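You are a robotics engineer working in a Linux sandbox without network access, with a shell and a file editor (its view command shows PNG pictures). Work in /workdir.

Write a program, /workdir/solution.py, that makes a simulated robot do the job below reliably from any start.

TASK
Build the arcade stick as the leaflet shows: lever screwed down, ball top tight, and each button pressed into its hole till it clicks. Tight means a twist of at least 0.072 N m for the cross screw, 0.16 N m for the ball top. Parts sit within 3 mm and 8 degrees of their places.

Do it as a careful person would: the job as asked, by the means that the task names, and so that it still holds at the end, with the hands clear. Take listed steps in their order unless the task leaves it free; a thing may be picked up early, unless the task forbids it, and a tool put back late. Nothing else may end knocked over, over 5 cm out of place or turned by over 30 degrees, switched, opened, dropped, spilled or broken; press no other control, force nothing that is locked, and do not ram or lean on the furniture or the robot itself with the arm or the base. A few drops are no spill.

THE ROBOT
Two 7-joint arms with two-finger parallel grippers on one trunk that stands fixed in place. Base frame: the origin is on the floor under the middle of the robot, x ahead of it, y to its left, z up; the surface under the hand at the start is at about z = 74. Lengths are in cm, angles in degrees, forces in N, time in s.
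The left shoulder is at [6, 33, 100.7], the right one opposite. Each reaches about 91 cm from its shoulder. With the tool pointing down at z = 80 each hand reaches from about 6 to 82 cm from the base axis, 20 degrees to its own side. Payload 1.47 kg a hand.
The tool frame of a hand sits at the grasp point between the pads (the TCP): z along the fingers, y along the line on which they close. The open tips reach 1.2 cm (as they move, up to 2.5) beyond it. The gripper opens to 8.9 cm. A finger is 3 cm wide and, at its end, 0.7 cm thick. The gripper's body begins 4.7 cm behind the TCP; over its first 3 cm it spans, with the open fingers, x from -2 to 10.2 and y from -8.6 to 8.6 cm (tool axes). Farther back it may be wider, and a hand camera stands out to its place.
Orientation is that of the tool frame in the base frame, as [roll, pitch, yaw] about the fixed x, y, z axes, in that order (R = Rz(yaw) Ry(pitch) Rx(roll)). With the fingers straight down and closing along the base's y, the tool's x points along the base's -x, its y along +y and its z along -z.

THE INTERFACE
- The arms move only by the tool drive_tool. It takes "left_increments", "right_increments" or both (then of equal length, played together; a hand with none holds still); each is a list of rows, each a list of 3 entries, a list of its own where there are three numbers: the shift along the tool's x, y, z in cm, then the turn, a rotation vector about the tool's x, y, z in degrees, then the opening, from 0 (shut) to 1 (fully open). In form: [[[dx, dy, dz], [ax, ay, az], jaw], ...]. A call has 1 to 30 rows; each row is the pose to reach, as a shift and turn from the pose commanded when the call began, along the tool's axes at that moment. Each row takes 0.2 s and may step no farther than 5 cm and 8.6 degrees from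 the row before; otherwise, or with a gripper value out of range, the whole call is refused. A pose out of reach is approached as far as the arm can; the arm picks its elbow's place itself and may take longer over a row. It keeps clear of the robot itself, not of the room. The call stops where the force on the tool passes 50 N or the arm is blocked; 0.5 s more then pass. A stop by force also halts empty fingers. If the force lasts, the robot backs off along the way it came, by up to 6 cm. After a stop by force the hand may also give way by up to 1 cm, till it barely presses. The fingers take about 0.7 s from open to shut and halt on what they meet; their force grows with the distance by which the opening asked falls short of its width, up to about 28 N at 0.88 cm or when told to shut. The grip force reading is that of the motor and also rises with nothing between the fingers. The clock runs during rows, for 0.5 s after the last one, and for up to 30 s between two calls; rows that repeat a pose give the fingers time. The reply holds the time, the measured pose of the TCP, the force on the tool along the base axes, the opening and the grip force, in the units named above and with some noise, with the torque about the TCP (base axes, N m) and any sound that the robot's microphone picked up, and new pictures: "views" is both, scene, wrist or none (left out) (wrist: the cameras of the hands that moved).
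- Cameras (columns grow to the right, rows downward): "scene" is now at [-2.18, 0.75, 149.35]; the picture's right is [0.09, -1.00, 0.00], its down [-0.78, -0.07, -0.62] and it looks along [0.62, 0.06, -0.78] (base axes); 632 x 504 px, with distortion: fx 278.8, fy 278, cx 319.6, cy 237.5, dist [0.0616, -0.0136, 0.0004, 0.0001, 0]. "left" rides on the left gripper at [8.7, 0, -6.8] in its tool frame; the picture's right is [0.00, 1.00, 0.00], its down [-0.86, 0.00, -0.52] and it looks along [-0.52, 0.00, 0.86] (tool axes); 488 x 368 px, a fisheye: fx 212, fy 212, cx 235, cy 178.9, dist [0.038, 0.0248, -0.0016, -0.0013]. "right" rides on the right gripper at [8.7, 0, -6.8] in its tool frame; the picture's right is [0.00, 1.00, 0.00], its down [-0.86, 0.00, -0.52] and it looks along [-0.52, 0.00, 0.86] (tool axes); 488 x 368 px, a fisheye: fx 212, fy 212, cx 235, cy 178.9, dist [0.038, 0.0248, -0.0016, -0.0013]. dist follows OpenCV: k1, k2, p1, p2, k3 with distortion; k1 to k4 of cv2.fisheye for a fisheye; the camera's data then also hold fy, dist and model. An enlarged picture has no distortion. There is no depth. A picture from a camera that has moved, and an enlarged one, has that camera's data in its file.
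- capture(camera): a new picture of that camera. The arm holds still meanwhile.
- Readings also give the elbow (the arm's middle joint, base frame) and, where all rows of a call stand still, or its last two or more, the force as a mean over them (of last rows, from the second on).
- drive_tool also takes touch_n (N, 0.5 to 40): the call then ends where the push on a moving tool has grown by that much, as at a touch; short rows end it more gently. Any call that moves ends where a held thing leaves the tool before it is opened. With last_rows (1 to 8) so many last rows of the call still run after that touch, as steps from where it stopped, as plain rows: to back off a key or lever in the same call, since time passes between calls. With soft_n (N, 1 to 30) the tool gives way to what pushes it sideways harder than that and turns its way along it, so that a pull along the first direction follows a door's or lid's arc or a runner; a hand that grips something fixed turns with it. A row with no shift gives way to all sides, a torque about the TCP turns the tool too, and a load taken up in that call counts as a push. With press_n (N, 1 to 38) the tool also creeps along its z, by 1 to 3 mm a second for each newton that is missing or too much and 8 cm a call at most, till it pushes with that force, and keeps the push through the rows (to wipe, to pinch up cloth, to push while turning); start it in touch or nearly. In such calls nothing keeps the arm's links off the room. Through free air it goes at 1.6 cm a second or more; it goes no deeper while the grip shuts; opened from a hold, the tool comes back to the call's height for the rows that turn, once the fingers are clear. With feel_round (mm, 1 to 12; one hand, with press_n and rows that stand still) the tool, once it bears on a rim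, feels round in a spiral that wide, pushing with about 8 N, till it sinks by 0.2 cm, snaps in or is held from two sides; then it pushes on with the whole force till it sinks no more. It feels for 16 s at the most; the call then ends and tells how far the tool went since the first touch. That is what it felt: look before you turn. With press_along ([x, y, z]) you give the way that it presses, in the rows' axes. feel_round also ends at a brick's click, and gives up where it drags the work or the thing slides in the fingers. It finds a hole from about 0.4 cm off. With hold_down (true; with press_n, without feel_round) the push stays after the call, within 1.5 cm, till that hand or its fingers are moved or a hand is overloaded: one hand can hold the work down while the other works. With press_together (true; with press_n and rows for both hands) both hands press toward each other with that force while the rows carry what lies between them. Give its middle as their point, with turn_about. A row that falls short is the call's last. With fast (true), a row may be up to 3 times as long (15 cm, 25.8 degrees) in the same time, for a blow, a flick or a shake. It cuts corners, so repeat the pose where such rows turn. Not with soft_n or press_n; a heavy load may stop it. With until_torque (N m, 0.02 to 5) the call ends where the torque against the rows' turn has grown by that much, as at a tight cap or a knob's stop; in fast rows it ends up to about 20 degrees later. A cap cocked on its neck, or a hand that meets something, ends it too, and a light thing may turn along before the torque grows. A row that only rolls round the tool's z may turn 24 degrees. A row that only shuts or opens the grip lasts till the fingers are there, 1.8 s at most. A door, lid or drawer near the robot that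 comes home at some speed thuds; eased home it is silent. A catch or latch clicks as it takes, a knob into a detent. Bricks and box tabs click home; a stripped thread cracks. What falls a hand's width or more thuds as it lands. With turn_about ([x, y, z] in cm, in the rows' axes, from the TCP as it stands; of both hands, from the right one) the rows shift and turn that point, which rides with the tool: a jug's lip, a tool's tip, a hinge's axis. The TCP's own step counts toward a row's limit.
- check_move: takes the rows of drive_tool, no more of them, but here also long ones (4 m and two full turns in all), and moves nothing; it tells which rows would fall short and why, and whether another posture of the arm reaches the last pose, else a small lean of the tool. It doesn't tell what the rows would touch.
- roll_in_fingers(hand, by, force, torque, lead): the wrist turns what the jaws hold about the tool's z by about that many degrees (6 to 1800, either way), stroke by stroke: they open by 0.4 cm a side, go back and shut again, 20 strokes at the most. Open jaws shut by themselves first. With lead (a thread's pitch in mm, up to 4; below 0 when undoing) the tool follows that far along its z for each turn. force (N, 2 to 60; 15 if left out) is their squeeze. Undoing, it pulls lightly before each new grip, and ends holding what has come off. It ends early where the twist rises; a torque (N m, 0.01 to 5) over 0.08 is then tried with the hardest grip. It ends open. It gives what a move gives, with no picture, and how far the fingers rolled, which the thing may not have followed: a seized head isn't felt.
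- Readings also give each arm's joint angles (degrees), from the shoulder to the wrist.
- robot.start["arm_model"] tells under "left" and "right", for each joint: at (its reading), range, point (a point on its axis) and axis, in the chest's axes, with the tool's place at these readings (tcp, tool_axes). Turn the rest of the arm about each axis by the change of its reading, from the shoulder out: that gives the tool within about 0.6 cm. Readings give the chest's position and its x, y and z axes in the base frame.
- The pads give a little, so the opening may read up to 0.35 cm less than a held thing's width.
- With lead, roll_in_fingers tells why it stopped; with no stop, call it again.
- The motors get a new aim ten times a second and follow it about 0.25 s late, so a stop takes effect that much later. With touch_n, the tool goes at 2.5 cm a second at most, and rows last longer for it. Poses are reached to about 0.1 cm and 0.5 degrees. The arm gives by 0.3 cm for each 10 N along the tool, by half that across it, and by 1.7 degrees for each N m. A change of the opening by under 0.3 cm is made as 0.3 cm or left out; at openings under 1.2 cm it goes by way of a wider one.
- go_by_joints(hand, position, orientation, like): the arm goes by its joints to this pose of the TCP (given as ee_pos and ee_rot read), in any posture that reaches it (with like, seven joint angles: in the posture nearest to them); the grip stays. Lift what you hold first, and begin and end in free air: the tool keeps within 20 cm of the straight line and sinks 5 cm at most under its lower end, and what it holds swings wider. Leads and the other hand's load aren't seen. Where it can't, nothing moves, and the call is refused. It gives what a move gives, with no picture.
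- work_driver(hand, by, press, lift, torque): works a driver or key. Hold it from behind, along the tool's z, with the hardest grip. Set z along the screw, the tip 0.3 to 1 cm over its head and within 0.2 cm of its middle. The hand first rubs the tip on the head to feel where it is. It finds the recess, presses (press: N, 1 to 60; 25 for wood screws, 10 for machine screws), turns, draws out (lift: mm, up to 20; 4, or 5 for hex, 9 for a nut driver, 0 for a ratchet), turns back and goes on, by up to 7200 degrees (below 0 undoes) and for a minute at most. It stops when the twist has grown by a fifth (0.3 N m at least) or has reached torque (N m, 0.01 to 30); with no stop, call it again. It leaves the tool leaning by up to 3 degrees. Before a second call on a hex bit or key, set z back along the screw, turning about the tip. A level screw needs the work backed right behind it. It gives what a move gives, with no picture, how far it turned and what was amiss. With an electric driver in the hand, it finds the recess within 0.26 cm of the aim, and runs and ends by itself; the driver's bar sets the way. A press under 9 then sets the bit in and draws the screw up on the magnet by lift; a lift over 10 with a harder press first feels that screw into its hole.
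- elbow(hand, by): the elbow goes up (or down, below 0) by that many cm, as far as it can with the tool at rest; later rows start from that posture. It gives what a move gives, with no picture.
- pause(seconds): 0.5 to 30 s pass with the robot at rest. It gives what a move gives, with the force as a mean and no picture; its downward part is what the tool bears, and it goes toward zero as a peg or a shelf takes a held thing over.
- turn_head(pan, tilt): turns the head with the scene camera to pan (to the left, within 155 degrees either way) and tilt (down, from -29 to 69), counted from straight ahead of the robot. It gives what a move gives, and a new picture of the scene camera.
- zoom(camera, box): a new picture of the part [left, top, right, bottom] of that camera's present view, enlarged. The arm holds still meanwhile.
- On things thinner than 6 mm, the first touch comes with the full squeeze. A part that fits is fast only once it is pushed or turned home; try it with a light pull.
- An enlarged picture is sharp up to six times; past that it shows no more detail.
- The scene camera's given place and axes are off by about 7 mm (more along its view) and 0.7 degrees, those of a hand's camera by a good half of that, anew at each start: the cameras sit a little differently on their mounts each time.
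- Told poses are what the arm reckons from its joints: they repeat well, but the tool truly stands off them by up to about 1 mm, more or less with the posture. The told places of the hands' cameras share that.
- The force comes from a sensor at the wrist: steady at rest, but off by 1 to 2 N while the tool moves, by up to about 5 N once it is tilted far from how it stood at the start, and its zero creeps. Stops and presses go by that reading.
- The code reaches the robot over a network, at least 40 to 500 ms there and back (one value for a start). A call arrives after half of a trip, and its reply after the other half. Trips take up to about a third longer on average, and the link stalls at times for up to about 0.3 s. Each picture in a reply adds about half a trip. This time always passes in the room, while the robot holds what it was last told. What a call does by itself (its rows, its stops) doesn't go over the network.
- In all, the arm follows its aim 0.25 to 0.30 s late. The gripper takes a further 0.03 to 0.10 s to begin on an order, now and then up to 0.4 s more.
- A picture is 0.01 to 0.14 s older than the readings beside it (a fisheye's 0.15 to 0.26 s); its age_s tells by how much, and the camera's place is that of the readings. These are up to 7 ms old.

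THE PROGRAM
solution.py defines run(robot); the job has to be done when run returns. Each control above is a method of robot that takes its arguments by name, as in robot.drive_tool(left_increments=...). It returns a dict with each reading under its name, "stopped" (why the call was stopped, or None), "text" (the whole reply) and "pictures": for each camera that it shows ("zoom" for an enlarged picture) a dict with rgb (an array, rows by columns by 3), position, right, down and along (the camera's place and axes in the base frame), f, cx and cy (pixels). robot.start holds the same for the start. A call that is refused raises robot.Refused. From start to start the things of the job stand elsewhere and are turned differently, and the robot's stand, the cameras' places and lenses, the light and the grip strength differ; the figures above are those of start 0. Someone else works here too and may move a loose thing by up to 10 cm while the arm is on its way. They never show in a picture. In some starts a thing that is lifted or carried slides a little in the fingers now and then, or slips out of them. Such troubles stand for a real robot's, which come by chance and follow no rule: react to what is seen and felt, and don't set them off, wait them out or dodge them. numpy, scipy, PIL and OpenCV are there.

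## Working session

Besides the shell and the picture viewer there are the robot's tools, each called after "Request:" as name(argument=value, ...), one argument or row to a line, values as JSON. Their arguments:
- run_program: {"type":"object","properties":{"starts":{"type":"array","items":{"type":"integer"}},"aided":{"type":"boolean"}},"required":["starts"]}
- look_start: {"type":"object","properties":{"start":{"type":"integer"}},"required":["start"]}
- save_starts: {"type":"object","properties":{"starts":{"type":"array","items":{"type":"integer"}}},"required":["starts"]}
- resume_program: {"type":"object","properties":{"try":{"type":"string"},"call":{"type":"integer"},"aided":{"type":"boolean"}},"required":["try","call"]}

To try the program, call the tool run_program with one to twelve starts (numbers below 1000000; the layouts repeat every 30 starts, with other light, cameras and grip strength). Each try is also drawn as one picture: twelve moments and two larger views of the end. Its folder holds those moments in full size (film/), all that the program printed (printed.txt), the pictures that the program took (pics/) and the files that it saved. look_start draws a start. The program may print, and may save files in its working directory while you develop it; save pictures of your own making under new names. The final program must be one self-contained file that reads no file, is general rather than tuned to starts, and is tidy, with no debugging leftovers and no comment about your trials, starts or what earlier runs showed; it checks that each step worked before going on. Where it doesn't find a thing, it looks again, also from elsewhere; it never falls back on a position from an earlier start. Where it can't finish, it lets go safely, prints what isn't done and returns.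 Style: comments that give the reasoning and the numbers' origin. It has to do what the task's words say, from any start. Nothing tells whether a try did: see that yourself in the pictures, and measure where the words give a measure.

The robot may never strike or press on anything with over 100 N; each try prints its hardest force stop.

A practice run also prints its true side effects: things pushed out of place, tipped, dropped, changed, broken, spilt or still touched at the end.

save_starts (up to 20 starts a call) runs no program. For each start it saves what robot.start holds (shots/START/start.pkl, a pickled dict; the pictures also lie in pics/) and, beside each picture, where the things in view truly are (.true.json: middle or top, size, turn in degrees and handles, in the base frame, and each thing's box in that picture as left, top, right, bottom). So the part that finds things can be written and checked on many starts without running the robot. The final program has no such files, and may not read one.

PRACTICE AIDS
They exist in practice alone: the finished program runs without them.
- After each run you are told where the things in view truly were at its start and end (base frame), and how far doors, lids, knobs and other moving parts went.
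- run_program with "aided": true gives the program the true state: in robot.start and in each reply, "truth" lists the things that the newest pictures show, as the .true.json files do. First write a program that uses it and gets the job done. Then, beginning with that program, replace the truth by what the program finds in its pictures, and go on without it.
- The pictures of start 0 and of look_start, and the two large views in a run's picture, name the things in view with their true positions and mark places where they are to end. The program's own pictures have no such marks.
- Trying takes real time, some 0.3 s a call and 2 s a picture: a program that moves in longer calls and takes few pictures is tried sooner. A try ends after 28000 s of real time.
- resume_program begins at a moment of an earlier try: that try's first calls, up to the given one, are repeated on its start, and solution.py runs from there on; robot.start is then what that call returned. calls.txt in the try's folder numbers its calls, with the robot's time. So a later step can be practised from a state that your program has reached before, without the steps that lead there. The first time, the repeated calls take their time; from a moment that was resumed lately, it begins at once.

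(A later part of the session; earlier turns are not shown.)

```bash
cd /workdir/dev; cat p1_core.py
```

```text
"""Builds the arcade stick: lever, two screws, dust washer, ball top, eight buttons.

Lengths are in cm and angles in degrees, in the robot's base frame, unless said otherwise.
"""
import contextlib
import itertools
import math

import cv2
import numpy as np
from scipy import ndimage
from scipy.spatial.transform import Rotation

TABLE = 74.0                    # height of the table top, from the robot's description
UP = np.array([0.0, 0.0, 1.0])
LEVEL = np.eye(3)[:2]           # the two level directions
FULL_OPEN = 8.88                # the opening that the gripper reads when told 1


class Failed(Exception):
    """A step did not work out; the text says which and how."""


# ---------------------------------------------------------------- geometry

def turn(vector):
    """Rotation matrix (or matrices) of a rotation vector in degrees."""
    return Rotation.from_rotvec(np.array(vector, float), degrees=True).as_matrix()


def turn_of(matrix):
    """Rotation vector, in degrees, of a rotation matrix (or matrices)."""
    return Rotation.from_matrix(matrix).as_rotvec(degrees=True)


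def heading(angle):
    """Level unit vector at this angle from the base's x."""
    return np.array([math.cos(math.radians(angle)), math.sin(math.radians(angle)), 0.0])


def bearing(vector):
    return math.degrees(math.atan2(vector[1], vector[0]))


def unit(vector):
    return vector / (np.linalg.norm(vector, axis=-1, keepdims=True) + 1e-12)


def level_gap(a, b):
    return math.hypot(a[0] - b[0], a[1] - b[1])


def at_height(point, z):
    return np.array([point[0], point[1], z], float)


def tilt_of(axes):
    return math.degrees(math.acos(np.clip(axes[2, 2], -1, 1)))


def wrap(angle, period=360.0):
    return (angle + period / 2) % period - period / 2


def tool_axes(facing, lean=0.0):
    """Axes of a tool that points down with its camera toward `facing`.

    `lean` swings the fingertips toward `facing`, about the line on which the fingers close, so the
    pads stay upright and can still take an upright round thing.
    """
    return turn(facing * UP) @ np.diag([1.0, -1.0, -1.0]) @ turn([0, lean, 0])


def tip_reach(width):
    """How far the fingertips lie beyond the TCP; measured by touching the table at these openings."""
    return float(np.interp(width, [0, 0.8, 2.2, 3.6, 5.3, 7.0, 8.9], [2.47, 2.52, 2.54, 2.49, 2.25, 1.87, 1.25]))


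# ---------------------------------------------------------------- the room, as far as the arms must avoid it

class Block:
    """An upright prism from the table to `top`: a rectangle with rounded corners (or a circle)."""

    def __init__(self, centre, top, length=0.0, width=0.0, yaw=0.0, radius=0.0):
        self.centre, self.top, self.radius = at_height(centre, 0.0), top, radius
        self.half = np.array([length, width]) / 2
        self.axes = turn(yaw * UP)[:2, :2]

    def level_distance(self, points):
        beyond = np.abs((points[..., :2] - self.centre[:2]) @ self.axes) - self.half
        outside = np.hypot(np.maximum(beyond[..., 0], 0), np.maximum(beyond[..., 1], 0))
        return outside + np.minimum(beyond.max(-1), 0) - self.radius

    def distance(self, points):
        aside, above = self.level_distance(points), points[..., 2] - self.top
        return np.hypot(np.maximum(aside, 0), np.maximum(above, 0)) + np.minimum(np.maximum(aside, above), 0)


class Room(dict):
    """The blocks that stand for each known thing, by the thing's name."""

    def blocks(self, skip=()):
        return [block for name, blocks in self.items() if name not in skip for block in blocks]

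    def distance(self, points, skip=()):
        """Distance of each point from the nearest thing that isn't in `skip`."""
        flat = points.reshape(-1, 3)
        least = np.full(len(flat), 99.0)
        for block in self.blocks(skip):
            near = flat[:, 2] < block.top + 10      # 10 cm exceeds any sphere's radius with its margin
            least[near] = np.minimum(least[near], block.distance(flat[near]))
        return least.reshape(points.shape[:-1])


# ---------------------------------------------------------------- the arm

# Spheres round the links, matched to the arm's outline in head camera pictures: the joint that
# carries the sphere (from 0), its place from the shoulder with all joints at zero (y outward), its
# radius. The radii include 1 cm for what that match may have missed.
ARM_SPHERES = np.array([
    (2, 0, 0, 12, 7), (2, 0, 0, 20, 7), (2, 3, -1, 27, 7), (3, 5.25, -1, 29.3, 7), (3, 5.25, 7, 29.3, 7),
    (3, 0, 8, 34, 6.5), (3, -2.5, 4, 39, 6.5), (3, -2.5, 0, 45, 6), (4, -2.5, 0, 51, 6), (4, -2.5, 5, 57, 6),
    (4, -2.5, 5, 63.5, 6.8), (5, -2.5, -1, 63.5, 6), (5, -10.1, 0, 63.5, 6), (5, -10.1, 0, 70, 5.2)])


def hand_spheres(width):
    """Spheres (x, y, z, radius in the tool frame) round a hand whose fingers stand `width` apart."""
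    tip = tip_reach(width)
    spheres = [(0, -3, -6.9, 2.4), (0, 0, -6.9, 2.4), (0, 3, -6.9, 2.4),       # body
               (0, -2, -11, 3.5), (0, 2, -11, 3.5), (0, 0, -15, 4.2),
               (9.2, 0, -7.2, 2.4), (6.3, 0, -10.5, 1.2)]                       # camera and its stalk
    for side in (-1, 1):
        pad = width / 2
        spheres += [(-3.8, side * 1.5, z, 2.1) for z in (-9.4, -12)]            # counterweight
        spheres += [(x, side * (pad + 0.35), tip - back, 0.37)
                    for x in (-1.15, -0.4, 0.4, 1.15) for back in (0.37, 1.2)]
        spheres += [(x, side * (pad + 0.5), tip - back, 0.7) for x in (-0.8, 0.8) for back in (2.2, 3.6)]
        spheres += [(0, side * (pad + 0.7), tip - 1.5, 0.6), (0, side * (pad + 0.8), tip - 5.4, 1.5),
                    (0, side * (pad + 2.9), tip - 7.2, 1.5)]                    # rib and knuckles
    return np.array(spheres)


class Arm:
    """Kinematics of one arm, from the model that the robot gives. Works on many postures at once."""

    def __init__(self, model, chest):
        self.low, self.high = np.array(model['range']).T
        axes, shift, points, directions = np.eye(3), np.zeros(3), [], []
        for point, axis, reading in zip(model['point'], model['axis'], model['at']):
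            point, axis = np.array(point), unit(np.array(axis))
            points.append(axes @ point + shift + chest)
            directions.append(axes @ axis)
            back = turn(-reading * axis)
            shift, axes = shift + axes @ (point - back @ point), axes @ back
        self.points, self.directions = np.array(points), np.array(directions)
        self.tcp = axes @ model['tcp'] + shift + chest
        self.tool = Rotation.from_matrix(axes @ np.array(model['tool_axes']).T).as_matrix()
        self.shoulder = self.points[0]
        self.side = np.sign(self.shoulder[1])       # the arms mirror each other
        self.cross = np.array([np.cross(np.eye(3), axis) for axis in self.directions])

    def links(self, joints):
        angles = np.radians(np.atleast_2d(joints))[:, :, None, None]
        steps = np.eye(3) + np.sin(angles) * self.cross + (1 - np.cos(angles)) * (self.cross @ self.cross)
        axes, shifts = np.empty_like(steps), np.empty(steps.shape[:3])
        rotation, shift = np.broadcast_to(np.eye(3), steps[:, 0].shape), 0.0
        for j, point in enumerate(self.points):
            shift = shift + (rotation @ (point - steps[:, j] @ point)[..., None])[..., 0]
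            rotation = rotation @ steps[:, j]
            axes[:, j], shifts[:, j] = rotation, shift
        return axes, shifts

    def solve(self, joints, position, axes, rounds):
        """Least joint motion to these tool poses, which is how the robot itself follows rows.

        Returns the postures and how far each falls short (a radian counts as 20 cm).
        """
        joints = np.array(np.atleast_2d(joints), float)
        for done in range(rounds + 1):
            rotations, shifts = self.links(joints)
            tcp = rotations[:, 6] @ self.tcp + shifts[:, 6]
            now = rotations[:, 6] @ self.tool
            error = np.hstack([position - tcp, 20 * np.radians(turn_of(axes @ now.transpose(0, 2, 1)))])
            if done == rounds:
                return joints, np.linalg.norm(error, axis=1)
            spin = np.einsum('njab,jb->nja', rotations, self.directions)
            pivot = np.einsum('njab,jb->nja', rotations, self.points) + shifts
            jacobian = np.concatenate([np.cross(spin, tcp[:, None] - pivot), 20 * spin], 2)
            damping = 0.5 + np.minimum((error ** 2).sum(1), 20)[:, None, None]      # or it overshoots near a straight joint
            pull = np.linalg.solve(jacobian.transpose(0, 2, 1) @ jacobian + damping * np.eye(6), error[..., None])
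            step = np.degrees(jacobian @ pull)[..., 0]
            step *= np.minimum(1, 15 / (np.abs(step).max(1, keepdims=True) + 1e-9))
            joints = np.clip(joints + step, self.low, self.high)

    def polar(self, position, axes, last_joint=0.0):
        """A pose as (azimuth, radius, height, tilt about two level axes, yaw), seen from the shoulder.

        The yaw is the camera's side, from straight outward; it is unwound so as to match the last
        joint, which is at its ends when the camera faces the shoulder.
        """
        azimuth = bearing(position - self.shoulder)
        local = turn(-azimuth * UP) @ axes
        swing = np.cross(-UP, local[:, 2])
        tilt = unit(swing) * math.degrees(math.atan2(np.linalg.norm(swing), -local[2, 2]))
        yaw, expected = bearing((turn(-tilt) @ local)[:, 0]), self.side * last_joint
        return np.array([azimuth, level_gap(position, self.shoulder), position[2], tilt[0], tilt[1],
                         expected + wrap(yaw - expected)])

    def poses(self, polar):
        """Positions and axes of an array of polar poses."""
        flat = polar.reshape(-1, 6)
        round_shoulder = turn(flat[:, :1] * UP)
        position = self.shoulder * [1, 1, 0] + round_shoulder[:, :, 0] * flat[:, 1:2] + flat[:, 2:3] * UP
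        axes = round_shoulder @ turn(np.c_[flat[:, 3:5], np.zeros(len(flat))]) @ turn(flat[:, 5:] * UP)
        shape = polar.shape[:-1]
        return position.reshape(*shape, 3), (axes @ tool_axes(0)).reshape(*shape, 3, 3)

    def upright_postures(self, position, axes):
        """Postures with the elbow up that reach these poses, and how far each falls short."""
        polar = np.array([self.polar(p, a) for p, a in zip(position, axes)])
        seed = np.tile([0.0, 15, 0, 95, 0, 70, 0], (len(polar), 1))
        seed[:, 0], seed[:, 6] = -self.side * polar[:, 0], self.side * polar[:, 5]
        return self.solve(seed, position, axes, 25)

    def strained(self, joints):
        """True where a joint is within 4 degrees of its end, or the arm nearly straight (J4 near 23) or folded."""
        return ((joints < self.low + 4) | (joints > self.high - 4)).any(-1) | (joints[..., 3] < 38) | (joints[..., 3] > 168)

    def spheres(self, joints, on_tool):
        """Centres and radii of the arm's spheres, followed by those of `on_tool`."""
        rotations, shifts = self.links(joints)
        link = np.r_[ARM_SPHERES[:, 0].astype(int), np.full(len(on_tool), 6)]
        at_zero = np.vstack([self.shoulder + ARM_SPHERES[:, 1:4] * [1, self.side, 1],
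                             self.tcp + on_tool[:, :3] @ self.tool.T])
        centres = np.einsum('nsab,sb->nsa', rotations[:, link], at_zero) + shifts[:, link]
        return centres, np.r_[ARM_SPHERES[:, 4], on_tool[:, 3]]


# ---------------------------------------------------------------- moving a hand

NOTHING = np.zeros((0, 4))
TRAVEL_MARGIN = 1.5     # room kept round the hand on its way; things are mapped to about 0.7 cm


class Hand:
    """One arm with its gripper: plans clear paths and drives them."""

    def __init__(self, robot, name, room):
        self.robot, self.name, self.room = robot, name, room
        self.arm = Arm(robot.start['arm_model'][name], np.array(robot.start['chest position']))
        self.opening = FULL_OPEN    # the opening last asked for
        self.held = None            # the Held part, if any
        self.left_at = {}           # where each part was when this hand ceased to hold it
        self.partner = None         # the other hand; only one works at a time
        self.heard = ''             # the sounds since this was last emptied
        self.read(robot.start)

    def read(self, reply):
        def value(key):
            return np.array(reply[f'{self.name}_{key}'], float)
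        self.reply, self.position, self.joints = reply, value('ee_pos'), value('joint angles')
        self.axes = Rotation.from_euler('xyz', value('ee_rot'), degrees=True).as_matrix()
        self.width, self.force = float(value('width')), value('force')
        self.heard += str(reply.get('heard') or '')
        return reply

    def to_base(self, point):
        return self.position + self.axes @ point

    def to_tool(self, point):
        return (point - self.position) @ self.axes

    def part_with(self):
        """Notes that the held part is gone, and returns its name."""
        held, self.held = self.held, None
        self.left_at[held.name] = held.pose(self)[0]
        return held.name

    # ---- driving

    def rows(self, positions, spins):
        """Rows through these positions. They count from the measured pose, so errors don't add up."""
        jaw = float(np.clip(self.opening / FULL_OPEN, 0, 1))
        return {self.name + '_increments': [[self.to_tool(p).tolist(), s.tolist(), jaw] for p, s in zip(positions, spins)]}

    def drive(self, positions, axes, **options):
        """Drives through the poses, 30 rows to a call. Returns why it stopped, or None."""
        for first in range(0, len(positions), 30):
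            rows = self.rows(positions[first:first + 30], turn_of(self.axes.T @ axes[first:first + 30]))
            try:
                reply = self.read(self.robot.drive_tool(**rows, **options))
            except self.robot.Refused as refusal:
                raise Failed(f'the {self.name} hand is not where it should be: {refusal}') from None
            stopped = reply['stopped'] or 'out of reach' in reply['text'] and 'a pose was out of reach'
            if stopped and self.held and 'left the tool' in stopped:
                raise Failed(f'the {self.part_with()} has slipped out of the fingers')
            if stopped:
                return stopped
        return None

    def reaches(self, positions, axes):
        """The robot's own word on a path, for it also knows where it would meet itself. It takes 30 long rows."""
        spins = turn_of(self.axes.T @ axes)
        for before, spin in zip(spins[:-1], spins[1:]):
            if np.linalg.norm(spin - before) > 180:     # past half a turn it has to be told to go on the same way
                spin -= 360 * unit(spin)
        picked = np.linspace(len(positions) - 1, 0, min(30, len(positions))).round().astype(int)[::-1]
        try:
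            return 'fall short' not in self.robot.check_move(**self.rows(positions[picked], spins[picked]))['text']
        except self.robot.Refused:
            return False

    def line(self, position, axes=None, step=2.0, about=np.zeros(3)):
        """Poses on the straight way from here; the tool point `about` goes straight while the tool turns."""
        axes = self.axes if axes is None else axes
        start, end, spin = self.to_base(about), position + axes @ about, turn_of(self.axes.T @ axes)
        count = max(1, math.ceil(np.linalg.norm(end - start) / step), math.ceil(np.linalg.norm(spin) / 7))
        share = np.arange(1, count + 1)[:, None] / count
        turned = self.axes @ turn(share * spin)
        return start + share * (end - start) - turned @ about, turned

    def move(self, position, axes=None, step=2.0, about=np.zeros(3), **options):
        return self.drive(*self.line(position, axes, step, about), **options)

    def lower(self, position, axes, slowly, touch_n):
        """Goes down to a pose, or till it touches. A stop comes 0.25 s late, so the last stretch is slow."""
        if not self.may_sink(self.joints, self.position[2] - position[2])[0]:
            raise Failed(f'the {self.name} arm would come down on something')
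        heights = np.arange(self.position[2] - position[2] - 0.5, slowly, -0.5)
        heights = np.r_[heights, np.arange(slowly, 0.01, -0.12), 0]
        return self.drive(position + np.outer(heights, UP), [axes] * len(heights), touch_n=touch_n)

    def shift(self, by, **options):
        return self.move(self.position + by, **options)

    def hold(self, rows=3, **options):
        return self.drive([self.position] * rows, [self.axes] * rows, **options)

    def set_opening(self, width):
        self.opening = width
        self.hold(4)
        return self.width

    # ---- planning

    def clearances(self, joints, width, load, skip=()):
        """For each posture, how near arm, hand and load (spheres) come to the things, and to the table."""
        centres, radii = self.arm.spheres(joints, np.vstack([hand_spheres(width), load]))
        body = np.linalg.norm((centres - self.partner.arm.shoulder)[..., :2], axis=2) - 10      # the other arm's upper part
        return (np.minimum(self.room.distance(centres, skip), body) - radii).min(1), (centres[..., 2] - TABLE - radii).min(1)

    def may_sink(self, joints, by):
        """For each posture, whether the arm can go down by that much. The wrist may have come to lie either way round."""
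        centres, radii = self.arm.spheres(joints, NOTHING)
        centres = centres - by * UP
        return (np.minimum(self.room.distance(centres), centres[..., 2] - TABLE) > radii).all(1)

    def rate(self, positions, axes, width, load=NOTHING, skip=()):
        """Clearance from the things at each pose with the elbow up; minus infinity where the pose can't be had."""
        joints, short = self.arm.upright_postures(positions, axes)
        things, table = self.clearances(joints, width, load, skip)
        return np.where((short < 0.05) & ~self.arm.strained(joints) & (table > 0.3), things, -np.inf)

    def rehearse(self, positions, axes):
        """Postures along several paths (path, pose, ...) from here, and which paths can be followed."""
        joints, along = np.tile(self.joints, (len(positions), 1)), []
        able = np.ones(len(positions), bool)
        for k in range(positions.shape[1]):
            joints, short = self.arm.solve(joints, positions[:, k], axes[:, k], 3)
            # Where the wrist is nearly straight it has far to turn, and the robot takes its time over that.
            able &= short < np.where(np.abs(joints[:, 5]) < 15, 1.5, 0.3)
            able &= ((joints > self.arm.low + 1) & (joints < self.arm.high - 1)).all(1)
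            along.append(joints)
        return np.stack(along, 1), able & (short < 0.3) & ~self.arm.strained(joints)

    def routes(self, goal):
        """Ways to a polar pose: straight, or up, round the shoulder and down, at several heights."""
        here = self.arm.polar(self.position, self.axes, self.joints[6])
        yield np.linspace(here, goal, 6)
        leaning = [math.hypot(*end[3:5]) > 18 for end in (here, goal)]
        for height, furthest, righted in itertools.product((84, 88, 93, 98, 104, 110), (80, 60, 48, 36), {False, *leaning}):
            if height < max(here[2], goal[2]) - 5 or 80 > furthest > max(here[1], goal[1]):
                continue
            corners = np.array([here, here, here, goal, goal, goal])
            corners[2:4, 2] = np.maximum(corners[2:4, 2], height)
            corners[2:4, 1] = np.minimum(corners[2:4, 1], furthest)
            # A hand that leans runs out of reach as it rises, or its wrist comes straight and flips over.
            corners[2:4, 3:5] *= not righted
            for end, inner, leans in zip((1, 4), (2, 3), leaning):
                # Leave and arrive straight up and down, for as long as the arm can.
                rise = 3 if leans and righted else 99 if corners[end, 1] < 62 else 5
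                corners[end, 2] = min(corners[inner, 2], corners[end, 2] + rise)
            yield corners

    @staticmethod
    def sample(corners):
        """Polar poses along the corners, no farther apart than one row may step."""
        poses = []
        for a, b in zip(corners[:-1], corners[1:]):
            change = np.abs(b - a)
            shift = math.hypot(math.radians(change[0]) * max(a[1], b[1]), change[1], change[2])
            spin = abs(b[0] - a[0] + b[5] - a[5]) + math.hypot(change[3], change[4])
            spin += change[0] * math.radians(max(math.hypot(a[3], a[4]), math.hypot(b[3], b[4])))
            count = math.ceil(max(shift / 3.5, spin / 7.5) - 1e-6)
            poses += [a + (b - a) * k / count for k in range(1, count + 1)]
        return np.array(poses or [corners[-1]])

    def plan(self, position, axes):
        """The shortest clear path to a pose, as positions and axes; None if there is none."""
        posture = self.arm.upright_postures(position[None], axes[None])[0][0]
        paths = sorted(map(self.sample, self.routes(self.arm.polar(position, axes, posture[6]))), key=len)
        longest = len(paths[-1])
        positions, turned = self.arm.poses(np.array([np.pad(p, ((0, longest - len(p)), (0, 0)), 'edge') for p in paths]))
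        joints, able = self.rehearse(positions, turned)
        width, load = (self.width, self.held.spheres()) if self.held else (self.opening, NOTHING)
        able &= self.may_sink(joints[:, -1], 4.5)       # most ways end 4 above the work
        flipped = np.abs(joints[:, -1, 4] - posture[4]) > 90
        for k in np.r_[np.flatnonzero(able & ~flipped), np.flatnonzero(able & flipped)]:
            count = len(paths[k])
            steps = np.vstack([self.joints, joints[k, :count]])
            halves = np.linspace(0, count, 2 * count + 1)
            postures = np.array([np.interp(halves, range(count + 1), angles) for angles in steps.T]).T
            clear = np.minimum(*self.clearances(postures, width, load))
            # The full margin can't be had right at the ends, which lie close to the work.
            asked = np.minimum.reduce([np.full(len(halves), TRAVEL_MARGIN), clear[0] - 0.3 + 0.2 * halves,
                                       max(clear[-1], 0.2) - 0.1 + 0.2 * (count - halves)])
            if (clear >= asked).all() and self.reaches(positions[k, :count], turned[k, :count]):
                return positions[k, :count], turned[k, :count]
        return None

    def travel(self, position, axes):
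        """Goes to a pose by a clear path, if need be by way of the rest pose. False if there is no way."""
        if not self.partner.rest():
            raise Failed(f'the {self.partner.name} hand cannot get out of the way')
        path = self.plan(position, axes)
        if path is None and self.rest():
            path = self.plan(position, axes)
        if path is None:
            return False
        stopped = self.drive(*path)
        if stopped:
            raise Failed(f'the {self.name} hand did not get through: {stopped}')
        return True

    def go(self, position, axes):
        if not self.travel(position, axes):
            raise Failed(f'the {self.name} hand finds no clear way')

    def rest(self):
        """Goes high up beside the table's middle, out of the other arm's and the head camera's way.

        Rows let the elbow wander, so there it is set upright again.
        """
        position = self.arm.shoulder + 26 * heading(32 * self.arm.side)
        position[2] = 108
        axes = tool_axes(32 * self.arm.side)
        path = self.plan(position, axes) if np.linalg.norm(position - self.position) > 2 else ([], [])
        if path is None:
            # With its wrist flipped the arm may not get there by rows, so it rises clear and goes on by its joints.
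            here = self.arm.polar(self.position, self.axes)
            for corner in (here + [0, 0, 5, 0, 0, 0], [here[0], min(here[1], 55), 108, 0, 0, here[5]]):
                if self.move(*self.arm.poses(np.array(corner)), touch_n=5):
                    return False
        elif self.drive(*path):
            return False
        like = self.arm.upright_postures(position[None], axes[None])[0][0]
        if np.abs(like - self.joints).max() > 12 and self.position[2] > 103:
            with contextlib.suppress(self.robot.Refused):
                self.read(self.robot.go_by_joints(
                    hand=self.name, position=position.tolist(), like=like.tolist(),
                    orientation=Rotation.from_matrix(axes).as_euler('xyz', degrees=True).tolist()))
        return np.linalg.norm(position - self.position) < 2
```

```bash
cd /workdir/dev; cat p3_parts.py; cat t_dev.py; cat dev.sh; cat sum.py; cat lows.py
```

```text
# ---------------------------------------------------------------- the parts
# All sizes were measured by fitting these outlines to close pictures from several sides.

# The case's frame lies in the middle of its top, with x from the lever's end to the buttons' end.
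CASE_TOP = TABLE + 5.2
CASE_LENGTH, CASE_WIDTH = 29.0, 18.0
SQUARE_HOLE, SQUARE_SIDE = np.array([-8.0, 0, 0]), 3.48
SCREW_HOLES = [SQUARE_HOLE + [0, 3.4, 0], SQUARE_HOLE - [0, 3.4, 0]]
# The buttons in the leaflet's order (steps 6 to 8), each with its hole's place and radius.
BUTTON_HOLES = {name: (np.array([x, y, 0.0]), radius) for name, x, y, radius in (
    ('white', 3.2, 6.4, 1.2), ('grey', 7.7, 6.4, 1.2),
    ('red', 2.0, 0.4, 1.5), ('yellow', 6.0, 1.6, 1.5), ('green', 10.2, 1.6, 1.5),
    ('blue', 1.4, -4.0, 1.5), ('orange', 5.6, -2.8, 1.5), ('pink', 9.8, -2.8, 1.5))}


def case_solid(filled=()):
    """The case's top: the cream disc, and the dark holes that aren't `filled` yet."""
    disc = circle(np.array([-7.7, -0.05, 0]), 5.6, count=48)
    holes = [circle(place, radius, count=20) for name, (place, radius) in BUTTON_HOLES.items() if name not in filled]
    if 'lever' not in filled:
        holes += [rectangle(SQUARE_HOLE, SQUARE_SIDE, SQUARE_SIDE, np.eye(3), 8)]
        holes += [circle(place, 0.25, count=10) for place in SCREW_HOLES]
    lines = np.vstack([disc] + holes)
    return Solid(lines=lines, rising=np.where(np.arange(len(lines)) < len(disc), -1, 1))


# The lever's frame lies under its foot, with y along the plate.
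PLATE_TOP, PLATE_WIDTH, PLATE_LENGTH = 3.25, 4.4, 8.8
LEVER_HEIGHT = 7.4
PLATE_OUTLINE = np.vstack([rectangle(PLATE_TOP * UP, PLATE_WIDTH, PLATE_LENGTH, np.eye(3), 14)]
                          + [circle(np.array([0, y, PLATE_TOP]), 0.3, count=12) for y in (-3.4, 3.4)])
LEVER = Solid([(PLATE_TOP, 3.45, 0.9), (3.45, 6.35, 0.45), (6.35, LEVER_HEIGHT, 0.3)], [(3.45, 0.9), (6.35, 0.45)],
              [((-2.2, -4.4, 3.0), (2.2, 4.4, PLATE_TOP))], PLATE_OUTLINE)
PLATE_HOLE = Solid(lines=circle(np.zeros(3), 0.3, count=24), rising=1)

# A screw's frame lies under its head, with z from the tip to the head. Lying, it rests on the head's
# rim and on its tip, 80 degrees from upright.
SCREW_LENGTH, HEAD_RADIUS = 1.4, 0.448
SCREW = Solid([(-1.27, 0, 0.236), (0, 0.28, HEAD_RADIUS), (0.28, 0.423, 0.368)],
              [(-1.295, 0.233), (0, HEAD_RADIUS), (0.28, HEAD_RADIUS), (0.423, 0.368), (0.423, 0.287)])


def tipped(yaw, tilt):
    """Axes of a part whose z leans by `tilt` toward the heading `yaw`."""
    return turn(yaw * UP) @ turn([0, tilt, 0])


# What the camera sees of the fully open fingers, in the tool frame: ends, outer and inner edges.
FINGER_OUTLINE = np.vstack([
    segment(*(np.array(edge) * [1, side, 1])[::-side], 5) for side in (1, -1) for edge in (
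        ((1.5, 4.75, 1.0), (1.5, 5.2, 1.0)), ((1.5, 5.24, 0.9), (1.5, 5.24, -0.3)), ((-1.5, 4.48, -1.0), (-1.5, 4.48, 0.7)))])


def calibrate(hand, origin, axes, views):
    """Finds how a hand's camera sits on its mount, from `views` and pictures of the case with the hand turned.

    The case stays put and the fingers ride along, so whatever makes them seem out of place is the
    mount's error. Returns the case's pose as this arm reckons it.
    """
    camera, shoulder, solid, close = hand.camera, hand.arm.shoulder, case_solid(), []
    outward, distance = bearing(origin - shoulder), level_gap(origin, shoulder)
    for facing, height, lean in ((-140, 16, 0), (-70, 16, 0), (0, 16, 0), (0, 11, 25), (70, 16, 0), (140, 16, 0)):
        # Beyond 60 cm the hand stays nearer and tips outward, so that it can turn and still see the case.
        back = max(distance - 60, 0)
        position = origin + height * UP - back * heading(outward) - 0.2 * lean * heading(outward)
        tool = turn(-1.8 * back * heading(outward + 90)) @ tool_axes(outward + facing, lean)
        if hand.travel(position, tool):
            close.append(camera.look(origin, 14))
    if len(close) < 3:
        raise Failed(f'the {hand.name} hand cannot look at the case from enough sides')
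    found = [search(view, solid, [(origin, turn(a * UP) @ axes) for a in range(-6, 7, 2)], 3, 0.15) for view in close]
    origin = np.median([place for _, place, _ in found], 0)
    yaw = bearing(np.mean([turned[:, 0] for _, _, turned in found], 0))
    views = close + views

    def shape(values, view, details=False):
        view.correct(values[:6])
        place = at_height(values[6:8], CASE_TOP) + values[9:].reshape(-1, 3)[views.index(view)]
        outline, seen, rising = solid.outline(place, turn(values[8] * UP), view, True)
        fingers = FINGER_OUTLINE @ view.tool[1].T + [view.tool[0], np.zeros(3)]
        outline, always = np.vstack([outline, fingers]), np.ones(len(fingers), bool)
        return (outline, np.r_[seen, always], np.r_[rising, always]) if details else outline

    # The mount is off by about 0.4 degrees and 0.4 cm, and each posture by 0.4 mm, by the robot's description.
    values, share = fit(views, shape, np.r_[np.zeros(6), origin[:2], yaw, np.zeros(3 * len(views))],
                        [0.5] * 3 + [0.4] * 3 + [1, 1, 2] + [0.04] * 3 * len(views), (1.0, 0.7, 0.4, 0.3, 0.2, 0.1))
    if share < 0.5:
        raise Failed(f'the {hand.name} camera could not be matched to the case')
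    camera.error = values[:6]
    for view in views:
        view.correct(camera.error)
    return at_height(values[6:8], CASE_TOP), turn(values[8] * UP)


def mirrored(count, *edges):
    """Straight edges, each with its mirror images in x and y."""
    return np.vstack([segment(*np.array(edge) * [x, y, 1], count) for x in (-1, 1) for y in (-1, 1) for edge in edges])


# The driver's frame lies at its tip, which stands 0.6 above the table in the block. Its bar lies along y.
DRIVER_TIP, DRIVER_LENGTH, DRIVER_SIDE = TABLE + 0.6, 22.1, 4.2
DRIVER_CROSS = np.vstack([segment(*(np.array([(x, -0.12 * side, DRIVER_LENGTH) for x in (0.12, 0.6)]) @ turn(a * UP))[::side], 4)
                          for a in (0, 90, 180, 270) for side in (-1, 1)])       # painted white on its top
DRIVER_TOP = rectangle(21.65 * UP, 4.12, 4.12, np.eye(3), 10)
DRIVER_SIDES = mirrored(10, ((2.08, 1.6, 12), (2.08, 1.6, 17)))
DRIVER_CHIN = mirrored(8, ((0.7, 1.91, 11.4), (1.4, 1.91, 11.4)))       # the lower edge of its body
DRIVER_BIT = mirrored(4, ((0.02, 0, 0), (0.3, 0, 0.85)), ((0.3, 0, 0.85), (0.3, 0, 2.4)), ((0.34, 0, 2.8), (0.34, 0, 4.2)))


def driver_solid(*outlines):
    return Solid(boxes=[((-2.0, -1.55, 11.4), (2.0, 1.55, 21.6))], lines=np.vstack(outlines),
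                 rising=np.concatenate([np.full(len(lines), -(lines is DRIVER_CROSS)) for lines in outlines]))


# The washer's frame lies in the middle of its upper face; on its peg that is 3 above the table.
WASHER_RADIUS, WASHER_TOP = 1.9, TABLE + 3.0
WASHER = Solid(rounds=[(0, WASHER_RADIUS, 0.01), (-0.2, WASHER_RADIUS, -0.01)], rising=1)


# The ball's frame lies in its middle; its hole is in a flat, 1.6 down its z.
BALL_RADIUS, BALL_FLAT = 1.75, 1.6


class Ball:
    """The ball top's outline: that of a sphere about its frame's origin."""

    @staticmethod
    def outline(origin, axes, view, details=False):
        distance = np.linalg.norm(view.eye - origin)
        toward = (view.eye - origin) / distance
        across = unit(np.cross(view.axes[:, 1], toward))
        outline = circle(origin + toward * BALL_RADIUS ** 2 / distance,
                         BALL_RADIUS * math.sqrt(1 - (BALL_RADIUS / distance) ** 2),
                         np.array([across, np.cross(toward, across), toward]).T, 48)
        return (outline, ~behind_hand(view, outline[:, 0]), 0) if details else outline


# A button's frame lies under its foot. Both sizes have the same profile, counted from their hole's radius.
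FLANGE_BOTTOM, FLANGE_BEYOND, BUTTON_HEIGHT = 2.415, 0.176, 3.155


def button_solid(hole):
    body, flange, cap = hole - 0.015, hole + FLANGE_BEYOND, hole - 0.25
    return Solid([(0.41, FLANGE_BOTTOM, body), (FLANGE_BOTTOM, 2.66, flange), (2.66, 2.99, cap)],
                 [(FLANGE_BOTTOM, flange), (2.79, hole - 0.2)],
                 rounds=[(0, body, -0.41), (2.785, flange, 0.13), (BUTTON_HEIGHT, cap, 0.17)])


# ================= dev instrumentation (never in the final file)
import pickle, time, traceback, os, functools
np.set_printoptions(precision=2, suppress=True, linewidth=170)
TRUTH = {}; DEV = dict(n=0, calls=0, bench=None, clock=0, last=None, t0=time.time())
TN = {'case':'arcade stick case','block':'tool block','rack':'screw holder','washer':'dust washer','lever':'joystick lever','ball':'ball top','driver':'electric cross screwdriver',**{n:n+' push button' for n in BUTTON_HOLES}}
TC = {'case':(0.15,0,-2.6),'block':(0,0,3.5),'rack':(0,0,1.65),'washer':(0,0,-.1),'lever':(0,0,3.7),'ball':(0,0,0),'driver':(0,0,15.3),**{n:(0,0,1.57) for n in BUTTON_HOLES},**{n:(0,0,-.48) for n in SCREWS}}
def note(reply):
    t = reply.get('truth') or []
    t = t['things'] if isinstance(t, dict) else t
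    for x in t:
        if x['name'] != 'cross screw': TRUTH[x['name']] = x
    if t: TRUTH['screws'] = [x for x in t if x['name'] == 'cross screw'] or TRUTH.get('screws', [])
    DEV['clock'] = reply.get('clock', DEV['clock'])
    return reply
def err(name, o, A):
    c = o + A @ TC[name]
    x = min(TRUTH.get('screws', []), key=lambda s: np.linalg.norm(c - s['centre']), default=None) if name in SCREWS else TRUTH.get(TN[name])
    if not x: return f'at {c}'
    s = f"err {c - x['centre']} tilt {math.degrees(math.acos(min(1, A[2,2]))):.1f}/{x.get('tilt')}"
    if name == 'driver' and 'electric cross screwdriver shaft' in TRUTH and level_gap(TRUTH['electric cross screwdriver shaft']['pivot'], x['centre']) < 2: s += f" tip {o - TRUTH['electric cross screwdriver shaft']['pivot']}"
    if KINDS[name].period and name not in SCREWS: s += f" yaw {wrap(bearing(A[:,0]) - x['yaw'], KINDS[name].period):.1f}"
    return s
_print = print
def log(*a):
    with open('log.txt', 'a') as f: _print(f"[{DEV['calls']} {DEV['clock']:.0f}s]", *a, file=f)
def print(*a):
    log(*a); text = ' '.join(map(str, a)); _print(text[:90] if 'Traceback' not in text else text[-500:])
    if text.startswith('Setback'):
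        DEV['setbacks'] = DEV.get('setbacks', 0) + 1
        if DEV['setbacks'] >= MOST_SETBACKS: raise SystemExit
MOST_SETBACKS = 3
class Spy:
    def __init__(self, robot): self._r = robot; self.start = robot.start; self.Refused = robot.Refused
    def __getattr__(self, k):
        f = getattr(self._r, k)
        def g(**kw):
            try: r = note(f(**kw))
            except self.Refused as e: log('REFUSED', k, e, kw if k == 'go_by_joints' else '', [h.joints for h in DEV['bench'].hands]); raise
            DEV['calls'] += 1
            st = r.get('stopped')
            if 'out of reach' in r['text'] or 'fall short' in r['text']: log(' short', k, [l for l in r['text'].split('\n') if 'out of reach' in l or 'fall short' in l][0][-150:])
            if k == 'go_by_joints' and min(h.position[0] for h in DEV['bench'].hands if h.name == kw['hand']) > 31: log(' joints from afar', kw['hand'])
            if k in ('work_driver', 'roll_in_fingers'): log(k, '|', st, '|', r.get('heard'), r.get('turned'), '|', [l for l in r['text'].split('\n') if not l.startswith(('clock','left_','right_','chest','head','heard','stopped','turned'))])
            elif r.get('heard') or (st and 'as much as was asked' not in st): log('!!', k, st, r.get('heard'))
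            return r
        return g
_settle = settle
def settle(views, solid, origin, axes, *a, **k):
    r = _settle(views, solid, origin, axes, *a, **k); DEV['last'] = (views, solid, r, origin); return r
def mark(tag):
    views, solid, (o, A, q), o0 = DEV['last']
    for v in views[:2]:
        im = np.ascontiguousarray(v.rgb.astype(np.uint8)[:, :, ::-1]); out, seen, _ = solid.outline(o, A, v, True)
        for p in v.project(out[seen, 0]):
            if np.abs(p).max() < 5000: cv2.circle(im, tuple(np.round(p * 16).astype(int)), 14, (0, 255, 0), -1, cv2.LINE_AA, 4)
        DEV['n'] += 1; name = f"{DEV['n']:03d}_{tag.replace(' ', '')}"
        cv2.imwrite(f'm{name}.jpg', im)
        d = dict(v.__dict__); d['rgb'] = d['rgb'].astype(np.uint8)
        pickle.dump((d, o, A, o0, dict(TRUTH)), open(f'v{name}.pkl', 'wb'))
    return f"#{DEV['n']} q {q:.2f}"
def after(owner, fname, fn):
    f = getattr(owner, fname) if owner else globals()[fname]
    @functools.wraps(f)
    def g(*a, **k):
        r = None
        try:
            r = f(*a, **k); return r
        finally:
            try: fn(r, *a, **k)
            except Exception as e: print('log error', fname, repr(e))
    setattr(owner, fname, g) if owner else globals().__setitem__(fname, g)
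after(Bench, 'sight', lambda r, b, h, n, *a, **k: log(' sight', h.name[0], n, mark('sight_' + n), err(n, *DEV['last'][2][:2])))
after(Bench, 'sight_held', lambda r, b, h: log(' held', h.held.name, mark('held_' + h.held.name), 'hold', h.held.origin + h.held.axes @ h.held.grip.point, 'z', h.held.axes[:, 2], err(h.held.name, *DEV['last'][2][:2])))
after(Bench, 'seen_seated', lambda r, b, h, n: log(' seat', n, r, 'h', round(DEV['last'][2][0][2] - b.seat(n)[0][2], 2), mark('seat_' + n), err(n, *DEV['last'][2][:2])))
after(Bench, 'inspect', lambda r, b, n, p, *a, **k: log(' inspect', n, p, r, mark('inspect_' + n), err(n, *DEV['last'][2][:2])))
after(Bench, 'circle_ball', lambda r, b: log(' circle', r, err('ball', *b.poses['ball']), round(bearing(b.poses['ball'][1][:, 2]))))
def _surveyed(r, b):
    bad = []
    for n in KINDS:
        x = TRUTH.get(TN.get(n))
        if n not in b.poses: bad.append(n + ' MISSING')
        elif x and level_gap(b.poses[n][0], x['centre']) > .7: bad.append(n + ' ' + err(n, *b.poses[n]))
    log(' survey', bad)
after(Bench, 'survey', _surveyed)
after(None, 'close_on', lambda r, b, n, g, h, lean, k: log(' grip', n, h.name[0], 'lean', lean, 'reach', round(level_gap(h.position, h.arm.shoulder)), 'w', h.width, 'at', h.position))
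after(None, 'plan_slide', lambda r, b: log(' slide', r))
after(None, 'set_down', lambda r, b, h, t: log(' set down', h.position))
after(Hand, 'lower', lambda r, h, p, A, **k: (r or h.held) and log('  lower', 'touch' if r else 'free', 'off', h.position - p, 'F', h.force))
def _rested(r, h):
    if not r:
        log(' REST FAILED', h.name, h.joints, h.position)
        pickle.dump((h.name, h.joints, h.position, h.axes, h.width, h.opening, {k: [b.__dict__ for b in v] for k, v in h.room.items()}), open(f"rest{DEV['calls']}.pkl", 'wb'))
after(Hand, 'rest', _rested)
after(Hand, 'travel', lambda r, h, p, A: r and abs(h.joints[4] - h.arm.upright_postures(p[None], A[None])[0][0][4]) > 90 and log(' flipped', h.name, h.joints, h.arm.polar(p, A).round()))
_persist = persist
def persist(bench, step, *a):
    DEV['bench'] = bench
    log('STEP', step.__name__, *a, f"(real {time.time() - DEV['t0']:.0f})")
    state = dict(poses=bench.poses, room={k: [b.__dict__ for b in v] for k, v in bench.room.items() if k == 'leaflet'}, placed=bench.placed, surveys=bench.surveys, calls=DEV['calls'],
                 hands=[(h.opening, h.camera.error, h.camera.mount, h.held and (h.held.name, h.held.origin, h.held.axes)) for h in bench.hands],
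                 start={k: v for k, v in bench.robot.start.items() if k in ('arm_model', 'chest position')},
                 lens={k: {a: (b if a != 'rgb' else np.zeros(b.shape[:2] + (0,))) for a, b in p.items()} for k, p in bench.robot.start['pictures'].items()})
    DEV['step'] = DEV.get('step', -1) + 1
    pickle.dump(state, open(f"s{DEV['step']:02d}.pkl", 'wb'))
    if DEV['step'] < RESUME[0]: return
    if DEV['step'] >= STOP_AT: raise SystemExit
    return _persist(bench, step, *a)
RESUME = (0, None); STOP_AT = 99
_run = run; _init = Bench.__init__
def _revive(self, robot):
    st = RESUME[1]
    if st:
        now = robot.pause(seconds=.5); robot.start = {**now, **st['start'], 'pictures': st['lens']}; DEV['calls'] = st['calls'] + 1
    _init(self, robot)
    if st:
        self.placed, self.surveys = st['placed'], st['surveys']
        for n, p in st['poses'].items(): self.put(n, *p)
        self.room['leaflet'] = [Block.__new__(Block) for d in st['room']['leaflet']]
        for b, d in zip(self.room['leaflet'], st['room']['leaflet']): b.__dict__.update(d)
        for h, (op, e, m, held) in zip(self.hands, st['hands']):
            h.opening, h.camera.error, h.camera.mount = op, e, m
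            h.held = held and Held(held[0], FITTING_GRIPS[held[0]], *held[1:], 0)
Bench.__init__ = _revive
def run(robot):
    note(robot.start)
    try: _run(Spy(robot))
    except SystemExit: pass
    except Exception: print(traceback.format_exc())
    log('END', f"real {time.time() - DEV['t0']:.0f}")
#!/bin/bash
# dev.sh [run_dir step [stop]] -> solution.py with instrumentation; prints the call to resume from
cd /workdir/dev; cat p?_*.py t_dev.py > /workdir/solution.py
if [ -n "$1" ]; then python3 - "$@" <<'P'
import sys,pickle,base64,glob
d=glob.glob(f'/workdir/runs/{sys.argv[1]}*')[0]; k=int(sys.argv[2]); b=open(f'{d}/s{k:02d}.pkl','rb').read()
open('/workdir/solution.py','a').write(f"import base64\nRESUME=({k},pickle.loads(base64.b64decode({base64.b64encode(b)!r})))\nSTOP_AT={sys.argv[3] if len(sys.argv)>3 else 99}\n")
print(d,'call',pickle.loads(b)['calls'])
P
fi
[ -f extra.py ] && cat extra.py >> /workdir/solution.py
python3 undef.py /workdir/solution.py; echo built
import sys,glob,re,collections
import numpy as np
Q=collections.defaultdict(list); 
for d in sorted(glob.glob(f'/workdir/runs/{sys.argv[1]}*')):
    L=open(d+'/log.txt').read().split('\n'); out=[]; step=''; tries=0
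    def flush():
        if tries>2 or (tries>1 and 'drive' in step): out.append(f'{step}x{tries}')
    for l in L:
        m=re.search(r'STEP (\S+) ?(.*?) ?\(real',l)
        if m: flush(); step=m[1]+(':'+m[2].split()[0] if m[2] else ''); tries=-1 if 'set_screw_in' in l else 0
        if ' held ' in l and '#' in l: tries+=1
        m=re.search(r'\] +(sight [lr]|held|seat|inspect) ((?:first |second )?\w+) .*?#\d+ q (\S+)',l)
        if m:
            n=m[2]; n='screw' if 'screw' in n or n in('first','second') else 'button' if n.split()[0] in 'white grey red yellow green blue orange pink'.split() else n
            Q[m[1].split()[0]+' '+n].append(float(m[3]))
        if re.search(r'Setback|REFUSED|REST FAILED|Traceback|Not done|is built|MISSING|survey \[.[a-z]',l) or ('!!' in l and 'None snap' not in l): flush(); tries=0; out.append('\n   '+l[:150])
    print(d.split('/')[-1],L[-2],' '.join(out))
if len(sys.argv)>2:
    for k,v in sorted(Q.items()): print(f'{k}: n{len(v)} {np.sort(v)[:3]} med {np.median(v):.2f}',end=' | ')
import sys,glob,re
for d in sorted(sum((glob.glob(f'/workdir/runs/{r}*') for r in sys.argv[2:]),[])):
    step='';out=[];held=False
    for l in open(d+'/log.txt'):
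        m=re.search(r'STEP (\S+) ?(.*?) ?\(real',l)
        if m: step=m[1]; held=False; out+=['|'] if sys.argv[1] in step else []
        if ' held ' in l and '#' in l: held=True
        if ' grip ' in l and sys.argv[1] in step: out.append('L'+re.search(r'lean (\S+)',l)[1])
        m=re.search(r'lower (\w+) off \[(.*?)\]',l)
        if m and held and sys.argv[1] in step: out.append(m[2].split()[2]+('' if m[1]=='touch' else 'f')); held=False
        m=re.search(r'seat .* h (\S+) #\d+ q (\S+) .* tilt \S+/(\S+)',l)
        if m and sys.argv[1] in step: out.append(f'(h{m[1]} q{m[2]} t{m[3]})')
    print(d[-3:],' '.join(out))
```

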